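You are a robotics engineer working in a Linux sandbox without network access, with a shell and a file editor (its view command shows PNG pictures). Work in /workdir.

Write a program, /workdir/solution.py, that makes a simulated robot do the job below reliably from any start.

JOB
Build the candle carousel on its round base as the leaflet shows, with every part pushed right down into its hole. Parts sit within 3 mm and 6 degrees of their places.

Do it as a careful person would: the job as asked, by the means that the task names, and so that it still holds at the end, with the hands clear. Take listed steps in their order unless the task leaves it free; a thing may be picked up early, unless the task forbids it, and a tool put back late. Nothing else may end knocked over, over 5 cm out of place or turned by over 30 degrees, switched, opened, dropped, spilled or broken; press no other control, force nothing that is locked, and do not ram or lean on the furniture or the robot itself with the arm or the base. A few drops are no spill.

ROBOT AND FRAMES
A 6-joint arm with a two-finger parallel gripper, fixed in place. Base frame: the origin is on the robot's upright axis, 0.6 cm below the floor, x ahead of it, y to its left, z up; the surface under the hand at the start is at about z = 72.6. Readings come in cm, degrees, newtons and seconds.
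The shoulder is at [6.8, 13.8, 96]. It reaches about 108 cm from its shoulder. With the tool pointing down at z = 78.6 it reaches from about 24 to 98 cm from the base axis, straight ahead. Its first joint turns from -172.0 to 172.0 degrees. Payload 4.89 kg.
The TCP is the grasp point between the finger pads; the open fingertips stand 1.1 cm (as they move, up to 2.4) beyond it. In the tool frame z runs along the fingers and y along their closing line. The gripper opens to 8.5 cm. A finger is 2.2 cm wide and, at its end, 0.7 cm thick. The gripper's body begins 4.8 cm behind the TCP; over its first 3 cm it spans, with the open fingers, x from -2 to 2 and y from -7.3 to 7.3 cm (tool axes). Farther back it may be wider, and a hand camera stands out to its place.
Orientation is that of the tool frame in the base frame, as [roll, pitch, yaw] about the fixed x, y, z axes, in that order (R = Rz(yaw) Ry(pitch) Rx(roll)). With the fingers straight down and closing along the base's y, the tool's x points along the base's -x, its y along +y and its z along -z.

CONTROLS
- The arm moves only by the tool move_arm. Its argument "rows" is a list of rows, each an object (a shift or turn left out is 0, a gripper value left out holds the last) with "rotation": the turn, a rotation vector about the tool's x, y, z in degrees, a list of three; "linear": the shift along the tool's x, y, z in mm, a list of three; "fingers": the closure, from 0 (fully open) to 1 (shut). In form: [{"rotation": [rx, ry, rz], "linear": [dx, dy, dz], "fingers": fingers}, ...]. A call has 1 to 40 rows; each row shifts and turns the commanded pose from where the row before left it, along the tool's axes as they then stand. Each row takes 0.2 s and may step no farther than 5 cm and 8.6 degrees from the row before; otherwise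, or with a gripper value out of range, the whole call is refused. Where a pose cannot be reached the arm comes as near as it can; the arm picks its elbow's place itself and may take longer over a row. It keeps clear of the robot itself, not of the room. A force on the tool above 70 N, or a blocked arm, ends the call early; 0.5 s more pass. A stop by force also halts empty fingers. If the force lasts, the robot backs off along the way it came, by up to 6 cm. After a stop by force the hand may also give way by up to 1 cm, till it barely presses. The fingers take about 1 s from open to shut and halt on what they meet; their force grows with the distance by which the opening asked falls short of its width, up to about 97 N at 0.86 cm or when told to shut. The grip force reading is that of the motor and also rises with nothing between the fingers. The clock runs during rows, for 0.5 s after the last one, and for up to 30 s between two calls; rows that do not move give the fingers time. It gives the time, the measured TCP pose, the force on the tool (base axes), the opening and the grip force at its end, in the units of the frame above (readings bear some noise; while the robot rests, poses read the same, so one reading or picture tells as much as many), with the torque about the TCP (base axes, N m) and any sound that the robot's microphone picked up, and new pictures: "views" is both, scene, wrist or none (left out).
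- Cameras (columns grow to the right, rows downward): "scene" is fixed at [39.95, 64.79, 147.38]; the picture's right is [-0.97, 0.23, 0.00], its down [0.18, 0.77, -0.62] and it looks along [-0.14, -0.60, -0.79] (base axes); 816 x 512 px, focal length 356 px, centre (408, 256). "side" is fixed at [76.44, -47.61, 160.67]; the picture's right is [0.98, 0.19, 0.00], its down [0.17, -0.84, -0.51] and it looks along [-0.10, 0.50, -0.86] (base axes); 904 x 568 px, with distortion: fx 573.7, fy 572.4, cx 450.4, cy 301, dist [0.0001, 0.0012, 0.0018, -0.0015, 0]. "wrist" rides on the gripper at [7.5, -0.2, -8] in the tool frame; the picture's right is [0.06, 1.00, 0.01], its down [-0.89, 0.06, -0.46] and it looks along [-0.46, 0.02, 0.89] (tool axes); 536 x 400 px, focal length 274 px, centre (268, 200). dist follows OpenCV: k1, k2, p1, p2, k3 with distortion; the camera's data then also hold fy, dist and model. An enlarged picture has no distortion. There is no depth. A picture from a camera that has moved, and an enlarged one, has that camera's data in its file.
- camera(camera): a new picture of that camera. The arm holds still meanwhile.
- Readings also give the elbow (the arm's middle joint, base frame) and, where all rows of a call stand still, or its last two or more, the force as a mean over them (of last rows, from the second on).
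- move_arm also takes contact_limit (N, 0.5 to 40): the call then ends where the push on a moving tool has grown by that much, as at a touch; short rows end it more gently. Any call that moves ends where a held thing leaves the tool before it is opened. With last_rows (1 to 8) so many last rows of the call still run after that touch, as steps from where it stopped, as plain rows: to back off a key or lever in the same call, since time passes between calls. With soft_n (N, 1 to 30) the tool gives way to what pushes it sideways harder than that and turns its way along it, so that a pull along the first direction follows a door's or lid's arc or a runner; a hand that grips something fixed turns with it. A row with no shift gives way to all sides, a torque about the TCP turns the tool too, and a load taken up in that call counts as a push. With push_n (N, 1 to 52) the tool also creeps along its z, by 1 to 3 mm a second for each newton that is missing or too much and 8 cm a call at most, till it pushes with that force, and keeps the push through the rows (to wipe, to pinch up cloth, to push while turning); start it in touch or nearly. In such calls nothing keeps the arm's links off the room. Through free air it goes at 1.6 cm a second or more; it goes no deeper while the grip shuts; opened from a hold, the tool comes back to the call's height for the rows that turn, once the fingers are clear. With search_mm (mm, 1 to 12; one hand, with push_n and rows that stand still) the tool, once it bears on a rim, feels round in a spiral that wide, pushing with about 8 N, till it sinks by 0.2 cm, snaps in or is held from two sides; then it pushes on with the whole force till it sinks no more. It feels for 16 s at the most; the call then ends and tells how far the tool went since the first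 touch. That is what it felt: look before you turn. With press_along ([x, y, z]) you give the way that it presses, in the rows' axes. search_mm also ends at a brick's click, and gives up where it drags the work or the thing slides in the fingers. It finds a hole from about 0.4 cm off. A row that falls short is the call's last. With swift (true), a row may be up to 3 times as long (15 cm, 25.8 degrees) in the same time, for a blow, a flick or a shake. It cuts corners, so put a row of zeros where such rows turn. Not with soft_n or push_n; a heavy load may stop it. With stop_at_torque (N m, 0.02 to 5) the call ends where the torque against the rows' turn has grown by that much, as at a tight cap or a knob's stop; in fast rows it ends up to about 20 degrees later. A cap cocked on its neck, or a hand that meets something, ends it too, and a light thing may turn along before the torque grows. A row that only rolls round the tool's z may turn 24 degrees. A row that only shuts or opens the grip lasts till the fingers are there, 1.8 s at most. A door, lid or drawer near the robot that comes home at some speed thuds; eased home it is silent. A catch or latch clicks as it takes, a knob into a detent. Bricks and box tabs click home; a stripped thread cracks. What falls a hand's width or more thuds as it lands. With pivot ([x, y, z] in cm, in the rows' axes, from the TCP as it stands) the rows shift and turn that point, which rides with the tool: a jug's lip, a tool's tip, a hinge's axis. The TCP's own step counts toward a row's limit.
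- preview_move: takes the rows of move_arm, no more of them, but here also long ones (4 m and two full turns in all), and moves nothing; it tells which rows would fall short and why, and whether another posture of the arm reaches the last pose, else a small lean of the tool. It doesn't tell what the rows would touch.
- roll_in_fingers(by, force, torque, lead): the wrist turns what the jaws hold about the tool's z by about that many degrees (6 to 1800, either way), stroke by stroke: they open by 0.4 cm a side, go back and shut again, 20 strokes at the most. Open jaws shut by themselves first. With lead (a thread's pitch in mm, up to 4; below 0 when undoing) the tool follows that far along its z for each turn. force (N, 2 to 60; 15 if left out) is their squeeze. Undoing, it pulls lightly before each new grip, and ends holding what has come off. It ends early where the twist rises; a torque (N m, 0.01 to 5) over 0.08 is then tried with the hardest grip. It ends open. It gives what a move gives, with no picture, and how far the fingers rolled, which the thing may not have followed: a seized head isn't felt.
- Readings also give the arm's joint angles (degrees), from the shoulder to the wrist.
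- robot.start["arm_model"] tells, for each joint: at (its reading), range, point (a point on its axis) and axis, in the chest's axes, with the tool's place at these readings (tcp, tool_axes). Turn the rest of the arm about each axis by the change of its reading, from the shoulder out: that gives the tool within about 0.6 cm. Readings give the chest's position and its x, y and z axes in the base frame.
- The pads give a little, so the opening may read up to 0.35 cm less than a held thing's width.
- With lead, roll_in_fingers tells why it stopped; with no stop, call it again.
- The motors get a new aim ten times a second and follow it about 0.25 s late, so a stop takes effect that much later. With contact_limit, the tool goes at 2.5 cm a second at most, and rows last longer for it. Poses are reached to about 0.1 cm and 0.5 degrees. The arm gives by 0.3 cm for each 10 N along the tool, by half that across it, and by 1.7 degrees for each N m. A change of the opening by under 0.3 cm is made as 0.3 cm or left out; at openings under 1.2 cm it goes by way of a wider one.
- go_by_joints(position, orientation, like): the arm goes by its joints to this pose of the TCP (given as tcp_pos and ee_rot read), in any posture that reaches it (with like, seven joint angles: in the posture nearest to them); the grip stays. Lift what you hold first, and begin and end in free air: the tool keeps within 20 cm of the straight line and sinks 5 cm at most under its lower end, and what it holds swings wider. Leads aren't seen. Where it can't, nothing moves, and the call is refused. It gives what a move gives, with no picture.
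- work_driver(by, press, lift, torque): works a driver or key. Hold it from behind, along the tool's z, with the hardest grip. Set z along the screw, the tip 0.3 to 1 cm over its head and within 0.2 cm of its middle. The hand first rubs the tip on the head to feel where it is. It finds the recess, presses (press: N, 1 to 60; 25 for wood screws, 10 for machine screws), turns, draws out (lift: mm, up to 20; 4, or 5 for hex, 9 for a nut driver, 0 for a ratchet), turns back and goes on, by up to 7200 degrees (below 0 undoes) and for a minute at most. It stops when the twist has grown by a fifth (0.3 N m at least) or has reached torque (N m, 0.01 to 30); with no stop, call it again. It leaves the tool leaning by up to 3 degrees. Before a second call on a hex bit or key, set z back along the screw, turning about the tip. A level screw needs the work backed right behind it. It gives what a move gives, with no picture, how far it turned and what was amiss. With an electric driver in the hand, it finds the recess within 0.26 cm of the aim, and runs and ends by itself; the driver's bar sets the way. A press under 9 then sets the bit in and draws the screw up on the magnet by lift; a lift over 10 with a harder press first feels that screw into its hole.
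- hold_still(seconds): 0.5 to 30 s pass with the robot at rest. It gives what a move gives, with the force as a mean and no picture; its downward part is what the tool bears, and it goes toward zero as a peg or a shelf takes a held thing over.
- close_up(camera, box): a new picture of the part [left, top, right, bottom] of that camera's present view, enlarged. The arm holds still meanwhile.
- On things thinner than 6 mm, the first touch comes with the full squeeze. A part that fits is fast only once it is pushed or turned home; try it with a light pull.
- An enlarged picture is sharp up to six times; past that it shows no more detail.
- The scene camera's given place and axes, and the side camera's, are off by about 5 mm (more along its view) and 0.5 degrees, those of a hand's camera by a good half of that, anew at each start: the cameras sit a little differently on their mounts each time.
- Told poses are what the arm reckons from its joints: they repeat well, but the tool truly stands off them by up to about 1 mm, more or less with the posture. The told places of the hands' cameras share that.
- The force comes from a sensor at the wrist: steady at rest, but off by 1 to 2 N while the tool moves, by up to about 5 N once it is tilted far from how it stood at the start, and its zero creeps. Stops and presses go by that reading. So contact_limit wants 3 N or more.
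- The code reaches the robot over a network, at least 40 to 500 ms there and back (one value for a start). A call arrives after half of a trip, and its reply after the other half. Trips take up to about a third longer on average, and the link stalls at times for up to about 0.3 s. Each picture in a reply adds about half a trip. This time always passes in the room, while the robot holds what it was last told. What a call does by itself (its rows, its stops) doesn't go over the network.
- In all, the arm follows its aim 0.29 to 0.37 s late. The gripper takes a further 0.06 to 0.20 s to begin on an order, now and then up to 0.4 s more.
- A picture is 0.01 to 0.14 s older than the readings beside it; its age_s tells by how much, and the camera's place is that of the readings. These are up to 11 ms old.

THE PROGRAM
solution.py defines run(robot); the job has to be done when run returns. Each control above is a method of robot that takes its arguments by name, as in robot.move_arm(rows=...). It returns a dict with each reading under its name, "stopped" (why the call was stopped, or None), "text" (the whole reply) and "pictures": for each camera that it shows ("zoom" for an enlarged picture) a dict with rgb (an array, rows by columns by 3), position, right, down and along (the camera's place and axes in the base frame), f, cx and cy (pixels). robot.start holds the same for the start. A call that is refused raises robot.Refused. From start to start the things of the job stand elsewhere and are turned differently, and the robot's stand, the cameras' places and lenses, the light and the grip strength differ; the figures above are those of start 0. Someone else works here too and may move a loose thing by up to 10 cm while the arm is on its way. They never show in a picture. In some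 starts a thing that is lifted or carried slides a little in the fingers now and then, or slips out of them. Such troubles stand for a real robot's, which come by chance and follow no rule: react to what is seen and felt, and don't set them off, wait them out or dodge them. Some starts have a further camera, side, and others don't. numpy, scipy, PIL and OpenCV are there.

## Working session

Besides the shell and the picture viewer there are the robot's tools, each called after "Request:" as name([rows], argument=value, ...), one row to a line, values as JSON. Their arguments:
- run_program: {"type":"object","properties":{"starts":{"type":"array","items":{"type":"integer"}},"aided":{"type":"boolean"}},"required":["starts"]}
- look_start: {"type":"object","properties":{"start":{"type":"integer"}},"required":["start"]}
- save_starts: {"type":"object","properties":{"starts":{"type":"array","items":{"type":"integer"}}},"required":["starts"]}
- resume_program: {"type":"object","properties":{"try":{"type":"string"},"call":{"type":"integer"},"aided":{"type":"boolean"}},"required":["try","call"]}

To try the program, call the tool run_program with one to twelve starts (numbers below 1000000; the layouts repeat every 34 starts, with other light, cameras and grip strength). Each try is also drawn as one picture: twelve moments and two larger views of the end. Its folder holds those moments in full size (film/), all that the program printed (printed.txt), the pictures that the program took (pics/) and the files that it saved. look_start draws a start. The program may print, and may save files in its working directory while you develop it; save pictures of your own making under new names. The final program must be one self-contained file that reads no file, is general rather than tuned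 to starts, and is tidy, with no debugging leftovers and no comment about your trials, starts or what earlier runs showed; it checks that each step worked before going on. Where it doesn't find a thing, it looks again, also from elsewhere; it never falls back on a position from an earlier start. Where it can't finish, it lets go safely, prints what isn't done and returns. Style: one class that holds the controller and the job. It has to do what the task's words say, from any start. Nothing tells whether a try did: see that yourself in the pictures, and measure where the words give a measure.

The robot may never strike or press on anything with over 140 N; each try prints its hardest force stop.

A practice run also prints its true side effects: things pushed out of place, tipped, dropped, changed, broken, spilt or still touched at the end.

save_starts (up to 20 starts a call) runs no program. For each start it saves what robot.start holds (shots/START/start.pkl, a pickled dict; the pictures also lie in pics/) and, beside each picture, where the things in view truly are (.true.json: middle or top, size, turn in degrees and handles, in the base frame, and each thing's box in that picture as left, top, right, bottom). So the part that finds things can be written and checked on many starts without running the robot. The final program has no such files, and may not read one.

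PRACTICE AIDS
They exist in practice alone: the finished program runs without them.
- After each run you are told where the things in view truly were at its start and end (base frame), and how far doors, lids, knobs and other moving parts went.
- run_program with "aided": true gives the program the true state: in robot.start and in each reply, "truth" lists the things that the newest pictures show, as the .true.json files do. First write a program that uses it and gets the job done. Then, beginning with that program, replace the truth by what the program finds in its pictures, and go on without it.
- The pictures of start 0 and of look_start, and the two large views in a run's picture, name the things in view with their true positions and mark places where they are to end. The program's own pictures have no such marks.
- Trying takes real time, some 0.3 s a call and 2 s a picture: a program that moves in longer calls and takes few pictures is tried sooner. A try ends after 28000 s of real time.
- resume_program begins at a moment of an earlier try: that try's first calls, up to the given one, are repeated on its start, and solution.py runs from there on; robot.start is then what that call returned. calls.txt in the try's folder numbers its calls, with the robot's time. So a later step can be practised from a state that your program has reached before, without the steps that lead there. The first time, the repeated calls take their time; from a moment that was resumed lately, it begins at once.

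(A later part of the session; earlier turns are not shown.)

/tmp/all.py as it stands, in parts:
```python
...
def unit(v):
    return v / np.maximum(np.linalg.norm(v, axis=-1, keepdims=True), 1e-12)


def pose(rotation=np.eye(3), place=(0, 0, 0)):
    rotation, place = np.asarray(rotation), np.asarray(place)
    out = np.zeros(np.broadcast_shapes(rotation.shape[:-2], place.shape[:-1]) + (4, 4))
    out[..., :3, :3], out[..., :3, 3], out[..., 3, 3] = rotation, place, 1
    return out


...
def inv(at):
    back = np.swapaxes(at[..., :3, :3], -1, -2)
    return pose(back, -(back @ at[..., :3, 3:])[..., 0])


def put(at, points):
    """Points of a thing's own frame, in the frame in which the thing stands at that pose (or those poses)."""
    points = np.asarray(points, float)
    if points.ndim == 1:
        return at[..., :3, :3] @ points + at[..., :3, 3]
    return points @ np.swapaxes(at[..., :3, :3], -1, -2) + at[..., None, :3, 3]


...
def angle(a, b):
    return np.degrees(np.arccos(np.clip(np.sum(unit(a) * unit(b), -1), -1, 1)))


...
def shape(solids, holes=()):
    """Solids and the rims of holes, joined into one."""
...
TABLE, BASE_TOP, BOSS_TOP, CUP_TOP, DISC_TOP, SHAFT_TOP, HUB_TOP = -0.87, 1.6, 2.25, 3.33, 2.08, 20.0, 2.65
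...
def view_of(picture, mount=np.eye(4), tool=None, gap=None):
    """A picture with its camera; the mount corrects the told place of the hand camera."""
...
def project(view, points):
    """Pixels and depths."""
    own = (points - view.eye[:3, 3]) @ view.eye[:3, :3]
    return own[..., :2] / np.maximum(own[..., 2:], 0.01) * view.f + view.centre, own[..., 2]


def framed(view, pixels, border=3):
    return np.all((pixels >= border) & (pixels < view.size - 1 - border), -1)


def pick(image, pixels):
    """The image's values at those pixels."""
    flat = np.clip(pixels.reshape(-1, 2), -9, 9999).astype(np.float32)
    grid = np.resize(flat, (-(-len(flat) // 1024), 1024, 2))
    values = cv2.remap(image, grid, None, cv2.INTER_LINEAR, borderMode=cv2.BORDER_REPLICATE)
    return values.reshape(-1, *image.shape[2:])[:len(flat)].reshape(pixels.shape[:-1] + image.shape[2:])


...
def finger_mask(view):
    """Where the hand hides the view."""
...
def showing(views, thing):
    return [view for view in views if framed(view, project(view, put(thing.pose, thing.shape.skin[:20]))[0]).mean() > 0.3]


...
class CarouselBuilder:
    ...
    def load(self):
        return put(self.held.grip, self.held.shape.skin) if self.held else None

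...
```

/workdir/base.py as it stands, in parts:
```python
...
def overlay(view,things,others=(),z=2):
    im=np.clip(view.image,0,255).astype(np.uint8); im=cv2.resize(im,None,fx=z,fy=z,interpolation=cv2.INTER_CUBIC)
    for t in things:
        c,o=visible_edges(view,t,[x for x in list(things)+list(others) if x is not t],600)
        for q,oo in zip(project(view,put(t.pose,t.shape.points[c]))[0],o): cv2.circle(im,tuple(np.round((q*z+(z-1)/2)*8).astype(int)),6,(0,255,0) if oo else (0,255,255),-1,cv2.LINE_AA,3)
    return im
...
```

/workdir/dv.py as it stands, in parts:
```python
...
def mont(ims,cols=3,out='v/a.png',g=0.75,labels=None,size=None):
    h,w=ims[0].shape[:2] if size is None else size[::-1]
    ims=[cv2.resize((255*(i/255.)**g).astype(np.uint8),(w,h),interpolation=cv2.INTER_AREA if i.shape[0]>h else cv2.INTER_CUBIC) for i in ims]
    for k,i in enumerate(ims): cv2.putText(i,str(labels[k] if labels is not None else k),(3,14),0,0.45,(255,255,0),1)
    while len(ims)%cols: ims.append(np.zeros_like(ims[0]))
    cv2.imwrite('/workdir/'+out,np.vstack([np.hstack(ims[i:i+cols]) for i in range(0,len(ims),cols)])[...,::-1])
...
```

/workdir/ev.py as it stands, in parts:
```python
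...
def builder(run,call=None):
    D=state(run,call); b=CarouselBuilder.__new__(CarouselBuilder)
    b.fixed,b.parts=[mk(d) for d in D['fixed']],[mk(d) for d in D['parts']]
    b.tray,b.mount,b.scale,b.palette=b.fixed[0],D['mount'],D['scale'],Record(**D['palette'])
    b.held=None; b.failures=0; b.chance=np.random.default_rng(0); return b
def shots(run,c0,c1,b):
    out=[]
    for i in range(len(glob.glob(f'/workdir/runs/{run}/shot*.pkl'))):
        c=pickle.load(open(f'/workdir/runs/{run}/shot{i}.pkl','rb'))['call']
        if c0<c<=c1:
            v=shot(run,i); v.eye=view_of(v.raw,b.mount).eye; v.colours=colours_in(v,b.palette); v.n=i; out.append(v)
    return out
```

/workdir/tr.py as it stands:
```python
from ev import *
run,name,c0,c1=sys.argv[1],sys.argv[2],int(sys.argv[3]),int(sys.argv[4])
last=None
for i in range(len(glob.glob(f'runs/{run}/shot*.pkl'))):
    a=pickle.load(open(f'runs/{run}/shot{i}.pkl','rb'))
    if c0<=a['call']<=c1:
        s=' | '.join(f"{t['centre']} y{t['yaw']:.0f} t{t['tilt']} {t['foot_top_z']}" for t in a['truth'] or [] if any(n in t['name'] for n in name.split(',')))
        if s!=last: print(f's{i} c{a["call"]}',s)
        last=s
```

View /workdir/v/a.png

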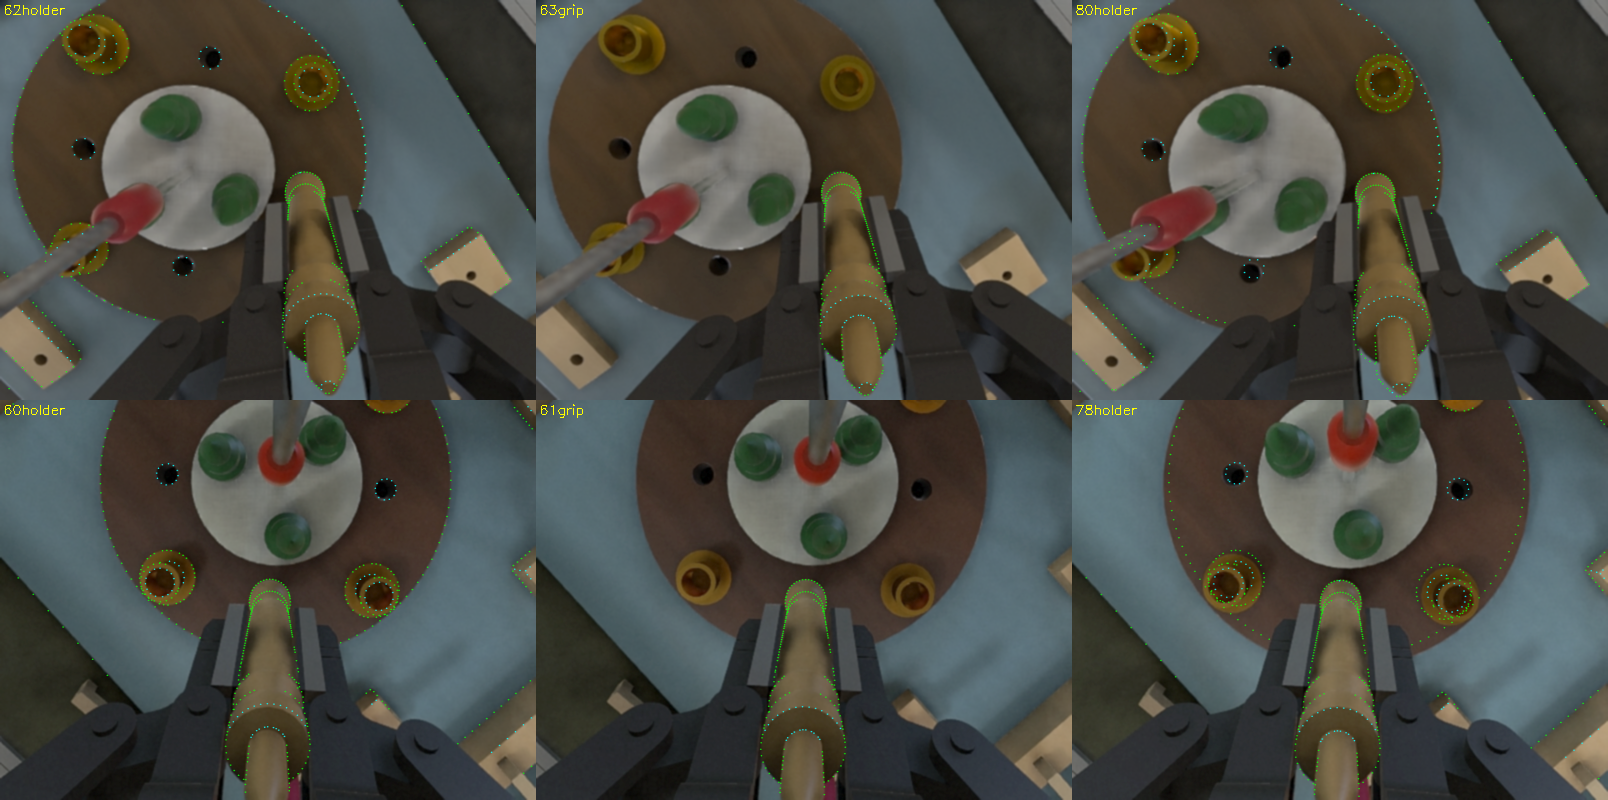

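```bash
cd /workdir && s=374; python3 lg.py 031_start$s | cut -c1-160 | sed -n 10,16p; n=$(grep -n TROUBLE runs/031_start$s/log.txt | head -1 | cut -d: -f1); head -$((n+7)) runs/031_start$s/log.txt | tail -16 | cut -c1-170; python3 tr.py 031_start374 cross,turntable 290 345 | cut -c1-170 | head -14
```

```text
pill0 c232 #83 SORT n4 
pill0 c298 #84 t10 $0.5 d-1.16 p0.09/13 s0.62
pill1 c322 #95 t20 $0.3 d-1.18 p-0.27/12 s0.59
pill2 c345 #106 t20 $0.3 d-1.30 p-0.05/14 s0.59
pill3 c367 #117 t46 $4.9 d-1.04 p0.19/13 p-0.30/18 s0.63 #137 SORT n8 
cros0 c402 #138 t0 $1.5 141 c411 TROUBLE what=the cross isn't seen in the fingers
cros0 c411 143 c414 TROUBLE what=the cross isn't seen in the fingers
52 c198 review kind=tree support=0.49 samples=605 moved=0.37
53 c198 review kind=tree support=0.53 samples=646 moved=0.32
54 c198 sorted proud=tu-0.00 tr-0.00 tr-0.03 tr-0.01 parts=20
== pillar 0 call 198 parts 20 real 719 cpu 92
55 c202 before support=0.59 move=[-0.01 -0.02 0.00] tilt=19.96 cost=0.32 skew=0.00 grip=[-3.31 0.00 9.79] axis=[0.34 -0.00 -0.94]
56 c205 shut error=[0.05 -0.09 -0.02] gap=-0.01 force=[-0.11 -0.92 -0.69] squeeze=17.00
57 c207 grip slid=False support=[0.26 0.26] move=[0.02 -0.05 0.00] turn=[0.08 0.05 -0.02]
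58 c210 grip slid=False support=[0.26 0.33] move=[0.12 -0.07 0.00] turn=[0.10 1.98 0.16]
59 c211 TROUBLE what=the hand met something
== pillar 0 call 211 parts 20 real 767 cpu 94
60 c214 grip slid=False support=[0.26 0.26] move=[0.00 0.02 -0.00] turn=[0.07 0.03 -0.03]
61 c215 TROUBLE what=the hand met something
== pillar 0 call 215 parts 20 real 793 cpu 95
62 c232 laid parts=20 moved=7.21
== pillar 0 call 232 parts 20 real 1023 cpu 161
63 c298 review kind=turntable support=0.70 samples=3022 moved=0.46
s80 c292 [69.6, 4.5, 84.0] y-59 t0 [74.3, 93.7] | [72.3, -22.8, 73.9] y36 t0 [73.4, 74.4]
```

```bash
cd /workdir && sed -n '/^138 /,/^150 /p' runs/031_start374/log.txt | cut -c1-170; python3 ev.py 031_start374 55 57 58 138 140 142; python3 tr.py 031_start374 cross 400 440 | cut -c1-170 | head; python3 tr.py 031_start374 pillar 200 216 | cut -c1-220 | head -5
```

```text
138 c406 before support=0.71 move=[-0.01 0.01 0.00] tilt=0.23 cost=1.46 skew=0.00 grip=[-0.00 -0.00 2.21] axis=[-0.00 -0.00 -1.00]
139 c409 shut error=[-0.03 -0.02 0.06] gap=-0.27 force=[-0.14 -0.94 -0.36] squeeze=0.20
140 c411 grip slid=False support=[0.05 0.05] move=[0.00 -0.02 0.00] turn=[-0.01 -0.02 -0.06]
141 c411 TROUBLE what=the cross isn't seen in the fingers
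== cross 0 call 411 parts 20 real 1380 cpu 201
142 c414 grip slid=False support=[0.06 0.06] move=[0.00 -0.02 -0.00] turn=[-0.04 0.03 -0.08]
143 c414 TROUBLE what=the cross isn't seen in the fingers
== cross 0 call 414 parts 20 real 1384 cpu 201
144 c431 laid parts=20 moved=19.28
== cross 0 call 431 parts 20 real 1407 cpu 202
145 c497 review kind=turntable support=0.64 samples=2409 moved=0.28
146 c497 review kind=tree support=0.45 samples=2044 moved=0.28
147 c497 review kind=tree support=0.45 samples=1938 moved=0.30
148 c497 review kind=tree support=0.46 samples=1969 moved=0.20
149 c497 review kind=pillar support=0.65 samples=2782 moved=0.10
150 c497 review kind=pillar support=0.61 samples=2828 moved=0.05
s106 c402 [72.3, -22.8, 73.9] y36 t0 [73.4, 74.4]
s108 c411 [77.5, -18.3, 73.9] y37 t0 [73.4, 74.4]
s53 c202 [87.1, -14.4, 81.5] y-59 t0 [73.7, 89.2] | [92.3, -11.3, 81.5] y90 t0 [73.7, 89.2] | [89.9, -19.0, 81.5] y-59 t0 [73.7, 89.2] | [95.1, -15.8, 81.5] y125 t0 [73.7, 89.2]
s54 c207 [87.1, -14.4, 81.5] y-59 t0 [73.7, 89.2] | [92.4, -11.3, 81.5] y86 t0 [73.7, 89.2] | [89.9, -19.0, 81.5] y-59 t0 [73.7, 89.2] | [95.1, -15.8, 81.5] y125 t0 [73.7, 89.2]
s55 c210 [87.1, -14.4, 81.5] y-59 t0 [73.7, 89.2] | [71.2, 10.9, 81.9] y61 t0 [74.2, 89.7] | [89.9, -19.0, 81.5] y-59 t0 [73.7, 89.2] | [95.1, -15.8, 81.5] y125 t0 [73.7, 89.2]
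s56 c214 [87.1, -14.4, 81.5] y-59 t0 [73.7, 89.2] | [71.2, 11.0, 81.9] y17 t1 [74.2, 89.7] | [89.9, -19.0, 81.5] y-59 t0 [73.7, 89.2] | [95.1, -15.8, 81.5] y125 t0 [73.7, 89.2]
```

View /workdir/v/a.png

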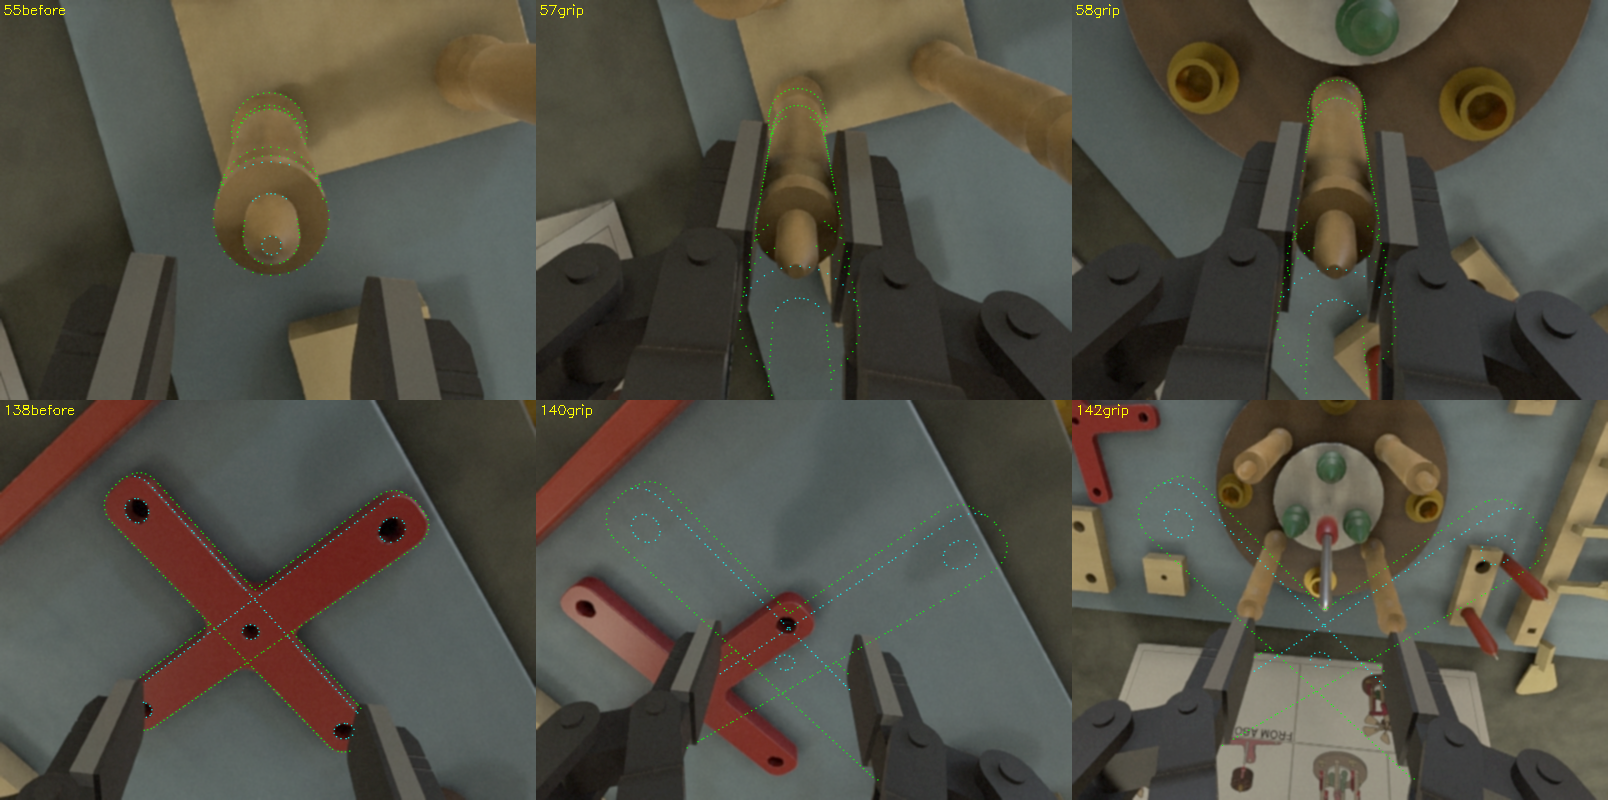

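```bash
cd /workdir && sed -n '/^164 /,/^182 /p' runs/031_start374/log.txt | cut -c1-170;  python3 tr.py 031_start374 cross,turntable 497 545 | cut -c1-170 | head -12; for s in runs/031_* runs/029_*; do echo $s $(grep shut $s/log.txt | sed 's/.*squeeze=//;s/\..*//' | tr '\n' ' '); done
```

```text
164 c497 review kind=vane support=0.66 samples=1680 moved=0.04
165 c497 sorted proud=tu-0.01 tr0.00 tr-0.01 tr-0.01 pi0.02 pi0.01 pi0.02 pi0.02 parts=20
== cross 0 call 497 parts 20 real 1494 cpu 229
166 c501 before support=0.66 move=[-0.05 0.08 0.00] tilt=0.13 cost=2.14 skew=0.00 grip=[0.00 0.00 2.21] axis=[-0.00 -0.00 -1.00]
167 c504 shut error=[0.02 0.01 0.04] gap=-0.01 force=[-0.09 -0.73 -0.11] squeeze=17.90
168 c506 grip slid=False support=[0.59 0.59] move=[0.05 -0.00 -0.00] turn=[0.02 -0.13 -0.09]
169 c509 grip slid=False support=[0.56 0.56] move=[0.01 0.01 0.00] turn=[-0.06 0.04 -0.01]
170 c511 holder support=0.69 samples=131 move=[-0.01 -0.01 0.02] turn=[0.00 0.00 0.03]
171 c511 grip slid=False support=[0.56 0.56] move=[-0.00 -0.02 0.00] turn=[-0.01 -0.01 0.02]
172 c512 holder support=0.72 samples=159 move=[-0.04 0.03 0.02] turn=[0.08 0.01 0.00]
173 c518 down nudge=[0.00 0.00 0.00] off=[-0.04 0.01 -0.37] force=[-0.49 -0.47 1.06]
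174 c521 push off=[0.12 -0.02 0.58] force=[-1.29 -0.27 26.16] gap=6.88 squeeze=8.40
175 c522 ease off=-0.01 force=[0.11 -0.47 4.56]
176 c524 NOTE stopped=stopped in row 4: the held thing left the tool; the commanded pose is now the measured one
177 c527 push off=[0.20 -0.05 0.43] force=[-1.51 -0.21 21.33]
178 c528 push off=[0.18 -0.05 0.41] force=[-1.59 -0.25 24.50]
179 c529 push off=[0.16 -0.06 -0.48] force=[-1.84 -0.08 27.46]
180 c530 ease off=0.01 force=[0.21 -0.47 2.86]
181 c532 NOTE stopped=stopped in row 3: the held thing left the tool; the commanded pose is now the measured one
182 c533 holder support=0.49 samples=131 move=[-0.02 0.04 -0.01] turn=[0.00 0.00 0.12]
s135 c497 [69.6, 4.5, 84.0] y-59 t0 [74.3, 93.7] | [77.5, -18.3, 73.9] y37 t0 [73.4, 74.4]
s137 c506 [69.6, 4.5, 84.0] y-59 t0 [74.3, 93.7] | [77.5, -18.2, 76.9] y37 t0 [76.5, 77.4]
s138 c509 [69.6, 4.5, 84.0] y-59 t0 [74.3, 93.7] | [69.7, 4.5, 96.4] y76 t0 [95.9, 96.9]
s139 c511 [69.6, 4.5, 84.0] y-59 t0 [74.3, 93.7] | [71.2, 2.0, 95.0] y77 t0 [94.4, 95.5]
s141 c533 [69.6, 4.5, 84.0] y-59 t0 [74.3, 93.7] | [69.6, 4.5, 93.6] y76 t5 [92.1, 95.0]
runs/031_start1263 71 74 75 72 72 68 81 67 21 69 71 69 68 77 81 81 57 15 21
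runs/031_start1401 31 32 31 33 30 30 31 31 19 30 34 30 30 33 26 27 26 26 33 33
runs/031_start1810 41 40 39 41 40 39 39
runs/031_start2287 52 49 48 48 52 52 51 53 50 50 48
runs/031_start2425 85 84 86 83 82 79 83 85 18 82 93 81 80 87 21 22 23 22 16 23
runs/031_start2834 35 39 41 39 41 41 41 42 19 41 42 35 36 40 41 41 31 31 31 30
runs/031_start3311 26 24 24 24 23 25 23 24 17 23 23 18 18 25 20 21 25 20 4 25 22 21 21
runs/031_start3448 26 24 26 25 27 25 25 25 17 23 18 24 27 25 26 7 8 21 21 21
runs/031_start374 24 23 23 23 17 24 21 22 22 0 17 18
runs/031_start784 60 61 57 55 51 51 60 53 17 53 51 50 53 57 47 16 11 60 14 16 13 15
runs/029_start137 78 78 77 78 75 77 74 75 14 74 85 75 85 80 85 19 20 20 65 72 85
runs/029_start140 73 78 80 75 73 84 75 72 13 84 74 84 75 81 18 10 84 19 20 85 69 17
runs/029_start146 58 57 57 57 58 61 56 59 16 17 55 56 58 61 58 47 61 51 61 16 13
runs/029_start24 90 96 82 86 95 93 96 93 18 22 87 87 86 87 89 22 70 21 22 95 22
runs/029_start37 68 62 62 63 66 66 66 68 14 63 64 64 68 65 68 17 19 17 16 17
runs/029_start51 34 42 40 43 39 43 39 43 42 43 40 43 19 42 42 42 38 40 11 33 11 6 42 42 11 38 5
runs/029_start63 17 20 20 19 19 20 18 18 21 5 18 18 18 17 20 6 20 5 20 5 12 20
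runs/029_start65 71 73 77 82 82 71 72 70 74 14 70 70 70 73 78 20 18 22 17 17 74 16
```

```bash
cd /workdir && python3 lg.py 031_start374 | cut -c1-200 | sed -n 20,25p; python3 tr.py 031_start374 cross,turntable 533 700 | cut -c1-170 | head -6; cat > t1.py <<'E'
from ev import *
run='031_start374'
fs=sorted(int(f.split('state')[-1][:-4]) for f in glob.glob(f'runs/{run}/state*.pkl')); print(fs)
b=builder(run,[f for f in fs if f>540][0])
for p in b.parts:
    if p.kind in('cross','turntable'): print(p.kind,(inv(b.tray.pose)@p.pose)[:3,3],angle(p.pose[:3,2],Z),p.seat is not None)
E
python3 t1.py; echo; python3 lg.py 031_start1401 | grep -E "^(hub|vane)" | cut -c1-250 | head -14; python3 lg.py 031_start1263 | grep -E "^(vane)" | cut -c1-200 | head -8;  python3 lg.py 031_start3311 | grep -E "^(vane)" | cut -c1-250
```

```text
cros0 c533 low:cross0.09 #205 SORT n9 cr5.56
cand0 c599 #206 t5 $0.0 p0.63/27 210 c612 NOTE stopped=stopped in row 4: the held thing left the tool; the commanded pose is now the measured o p0.01/28 p-0.75/32 214 c619 NOTE stopped=stopped in row 
turn0 c631 low:tree0.37 low:cross0.07 #244 SORT n1 
turn0 c697 245 c698 TROUBLE what=no turntable can be taken
turn0 c698 #266 SORT n1 
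turn0 c764 267 c765 TROUBLE what=no turntable can be taken
s141 c533 [69.6, 4.5, 84.0] y-59 t0 [74.3, 93.7] | [69.6, 4.5, 93.6] y76 t5 [92.1, 95.0]
s165 c622 [68.1, 6.5, 84.1] y-104 t8 [73.7, 94.6] | [68.4, 5.3, 93.4] y23 t7 [91.7, 95.2]
[1, 77, 114, 137, 161, 198, 211, 215, 232, 298, 322, 345, 367, 402, 411, 414, 431, 497, 533, 599, 631, 697, 698, 764, 765, 831, 832, 898, 899, 965, 966, 1032, 1033, 1102]
turntable [ 0.01  -0.038  0.892] 0.1998964883740359 True
cross [ 0.034  0.001 19.664] 5.059755191203154 True

hub0 c460 #203 t1 $0.5 204 c464 TROUBLE what=the hub isn't where it was
hub0 c464 low:hub0.06 #225 SORT n13 
hub0 c530 #226 t0 $0.6 SLID#229[-0.12, 0.01, -0.26] d-1.75 p-0.06/12 s0.65 #251 SORT n14 
vane0 c567 #252 t3 $2.2 d-1.27 p-0.05/6 s0.63
vane1 c589 #263 t36 $2.5 266 c600 NOTE stopped=stopped in row 14: the held thing left the tool; the commanded pose is now the measured  267 c601 TROUBLE what=the vane slipped out of the fingers
vane1 c601 268 c650 PREVIEW text=would fall short: row 7, 8, 9 (row 7: the arm would meet the robot's body; short by 1.0  269 c651 PREVIEW text=would fall short: row 8, 9, 10 (row 8: the arm would meet the robot's body; short by 1.7 270 c652 PREVIEW 
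vane1 c676 #297 t13 $2.9 d-1.28 p-0.02/5 s0.70
vane2 c698 #308 t3 $2.6 d-1.16 p0.04/5 p0.01/6 s0.65
vane3 c721 #320 t3 $2.6 d-1.24 p-0.01/6 s0.70
vane4 c743 #331 t37 $3.4 d-1.31 p-0.10/6 s0.76
vane5 c765 342 c765 TROUBLE what=a vane is missing
vane5 c765 343 c814 PREVIEW text=would fall short: row 7, 8, 9 (row 7: the arm would meet the robot's body; short by 0.8  344 c815 PREVIEW text=would fall short: row 8, 9, 10 (row 8: the arm would meet the robot's body; short by 1.7 345 c816 PREVIEW 
vane5 c840 372 c840 TROUBLE what=a vane is missing
vane5 c840 #392 SORT n19  parts=19
vane0 c492 #222 t16 $2.0 d-1.31 p-0.03/6 s0.60
vane1 c514 #233 t3 $2.2 d-1.19 p0.07/6 s0.67
vane2 c536 #244 t3 $2.3 d-1.21 p0.03/6 p0.00/7 s0.62
vane3 c561 #256 t41 $4.0 d-1.34 p-0.07/5 s0.66
vane4 c583 #267 t30 $6.2 d-1.13 p0.13/6 p0.06/10 p0.02/11 s0.60
vane5 c609 280 c610 TROUBLE what=no vane can be taken
vane5 c610 #301 SORT n19 
vane5 c676 302 c677 TROUBLE what=no vane can be taken
vane0 c482 #217 t3 $2.2 d-1.30 p-0.07/6 s0.70
vane1 c504 #228 t3 $2.5 d-1.23 p-0.03/6 s0.69
vane2 c526 #239 t4 $2.6 d-1.24 p-0.02/6 s0.73
vane3 c548 #250 t4 $2.7 d-1.17 p0.05/6 s0.72
vane4 c570 #261 t30 $3.8 d-1.29 p-0.42/5 s0.67
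vane5 c594 #272 t6 $8.7 skew65.00 SLID#274[0.37, 0.06, 1.01] 275 c605 NOTE stopped=stopped in row 7: the held thing left the tool; the commanded pose is now the measured o 276 c606 TROUBLE what=the vane slipped out of the fingers
vane5 c606 #296 SORT n19 
vane5 c672 #297 t13 $9.9 skew45.00 300 c700 laid parts=20 moved=0.42
vane5 c700 #301 t11 $9.1 skew25.00 304 c726 laid parts=20 moved=0.40
vane5 c726 #305 t31 $5.8 d-1.30 p-0.11/6 s0.84 #336 SORT n20 
```

```bash
cd /workdir && sed -n '/^263 /,/^267 /p' runs/031_start1401/log.txt | cut -c1-190; cat > t1.py <<'E'
from ev import *
run='031_start1401'
b=builder(run,676); vs=shots(run,765,840,b); print(len(vs))
print([ (np.round((inv(b.tray.pose)@p.pose)[:3,3],1)) for p in builder(run,589).parts if p.kind=='vane'])
print([ (np.round((inv(b.tray.pose)@p.pose)[:3,3],1)) for p in b.parts if p.kind=='vane'])
ims=[vs[i].raw['rgb'] for i in (8,9,12,13,14,15,16,17,18)]
run='031_start1263'
b=builder(run,676); v=[p for p in b.parts if p.seat is None][0]; print(inv(b.tray.pose)@v.pose)
vs=showing(shots(run,610,676,b),v)
for w in vs[-3:]: ims.append(overlay(w,[v],[b.tray],2))
mont(ims,4,size=(402,300))
E
python3 t1.py
```

```text
263 c593 before support=0.63 move=[0.06 -0.08 0.00] tilt=36.00 cost=2.49 skew=0.00 grip=[1.25 -0.00 2.62] axis=[0.00 -0.00 -1.00]
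264 c596 shut error=[0.02 0.02 0.03] gap=0.00 force=[0.76 1.08 3.88] squeeze=27.60
265 c598 grip slid=False support=[0.41 0.63] move=[-0.03 0.09 -0.00] turn=[-0.06 1.51 -0.46]
266 c600 NOTE stopped=stopped in row 14: the held thing left the tool; the commanded pose is now the measured one heard=thud
267 c601 TROUBLE what=the vane slipped out of the fingers
22
[array([-10.2,  21.9,   2.2]), array([-4.7, 21.9,  2.2]), array([ 1.2,  0.8, 21. ]), array([16.7, 37.4,  3.3]), array([ 6.4, 21.9,  2.2]), array([-20. ,  38.9,   0.3])]
[array([-10.2,  21.9,   2.2]), array([-4.7, 21.9,  2.2]), array([ 1.3,  0.8, 20.9]), array([ 6.4, 21.9,  2.2]), array([-19.9,  38.9,   0.4])]
[[-0.118 -0.851 -0.511 16.325]
 [ 0.979 -0.184  0.082  3.548]
 [-0.164 -0.491  0.855  1.299]
 [ 0.     0.     0.     1.   ]]
```

View /workdir/v/a.png

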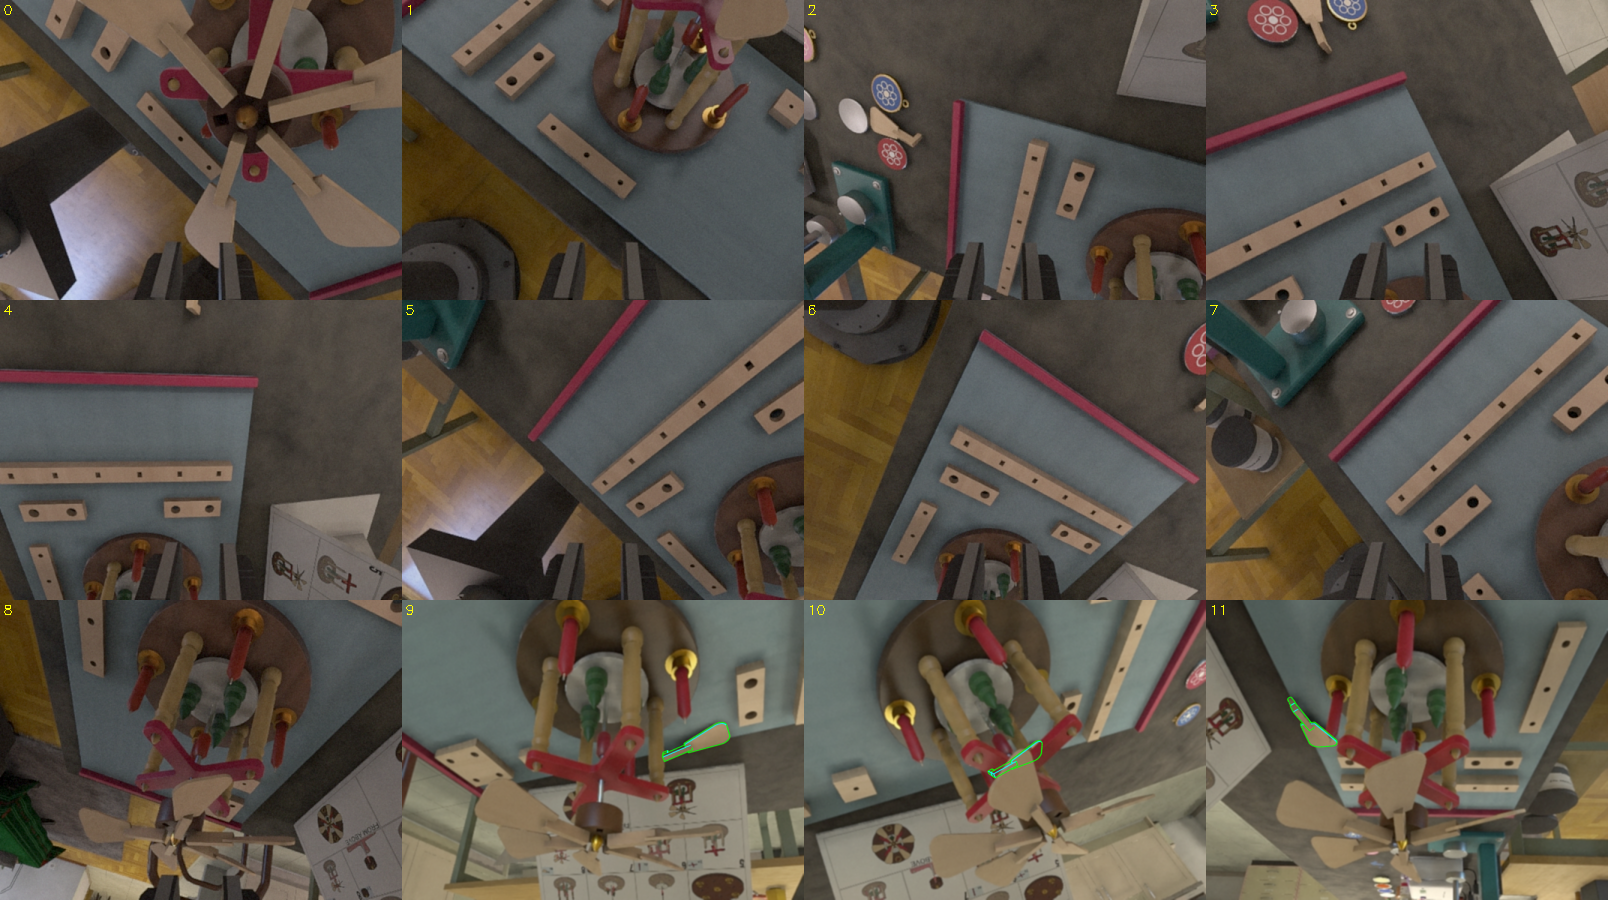

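```bash
cd /workdir && python3 lg.py 029_start37 | grep -E "^(pill|cand)" | cut -c1-100; cat > t1.py <<'E'
from ev import *
import json
ims=[];lab=[]
for run in sorted(glob.glob('runs/031*')+glob.glob('runs/029*'))[:16]:
    r=run.split('/')[1]; b=builder(r)
    g=np.stack(np.meshgrid(np.arange(60,-40,-0.4),np.arange(95,-60,-0.4),[TABLE],indexing='ij'),-1)[:,:,0]
    P=put(b.tray.pose,g)
    out=np.zeros(g.shape); best=np.full(g.shape[:2],-1.0)
    vs=shots(r,0,77,b)
    for n in ('scene','side'):
        f=f'{run}/pics/000_{n}.png'
        if os.path.exists(f):
            j=json.load(open(f[:-3]+'json')); j['rgb']=cv2.imread(f)[...,::-1]
            try: vs.append(view_of(j))
            except Exception as e: print(j.keys()); 
    for v in vs:
        px,d=project(v,P); ok=framed(v,px)&(d>3)&(pick(finger_mask(v),px)==0)
        s=np.where(ok,unit(v.eye[:3,3]-P)[...,2]-(0.45 if v.tool is None else 0),-1)
        out=np.where((s>best)[...,None],pick(v.image,px),out); best=np.maximum(s,best)
    im=np.clip(out*1.4,0,255).astype(np.uint8).copy()
    for y in (45,60,-41): cv2.line(im,(int((95-y)/0.4),0),(int((95-y)/0.4),250),(255,255,0),1)
    for x in (-27,0,32): cv2.line(im,(0,int((60-x)/0.4)),(388,int((60-x)/0.4)),(255,255,0),1)
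    ims.append(im);lab.append(r[9:])
mont(ims,4,labels=lab,size=(388,250))
E
OMP_NUM_THREADS=1 python3 t1.py | head -3
```

```text
pill0 c204 #56 t20 $0.3 d-0.29 d-0.80 p0.10/13 p0.05/16 p0.05/16 s0.56
pill1 c229 #70 t20 $0.3 d-0.16 d-0.61 p0.58/14 p0.07/19 p0.07/25 s0.46
pill2 c254 #84 t20 $0.3 d-0.43 d-0.79 p-0.03/10 p-0.03/15 s0.57
pill3 c280 #97 t20 $0.3 d-0.36 d-0.73 p0.25/12 p0.08/12 p-0.01/13 p-0.01/14 s0.58 #120 SORT n8 
cand0 c363 #146 t20 $0.3 d-1.35 p0.10/15 s0.74
cand1 c386 #157 t20 $0.3 d-1.31 p0.14/12 p0.14/22 p0.13/35 s0.75
cand2 c411 #170 t20 $0.3 d-1.39 p0.06/14 s0.80
cand3 c435 #181 t20 $0.3 d-1.38 p0.05/12 s0.74 #205 SORT n13 
```

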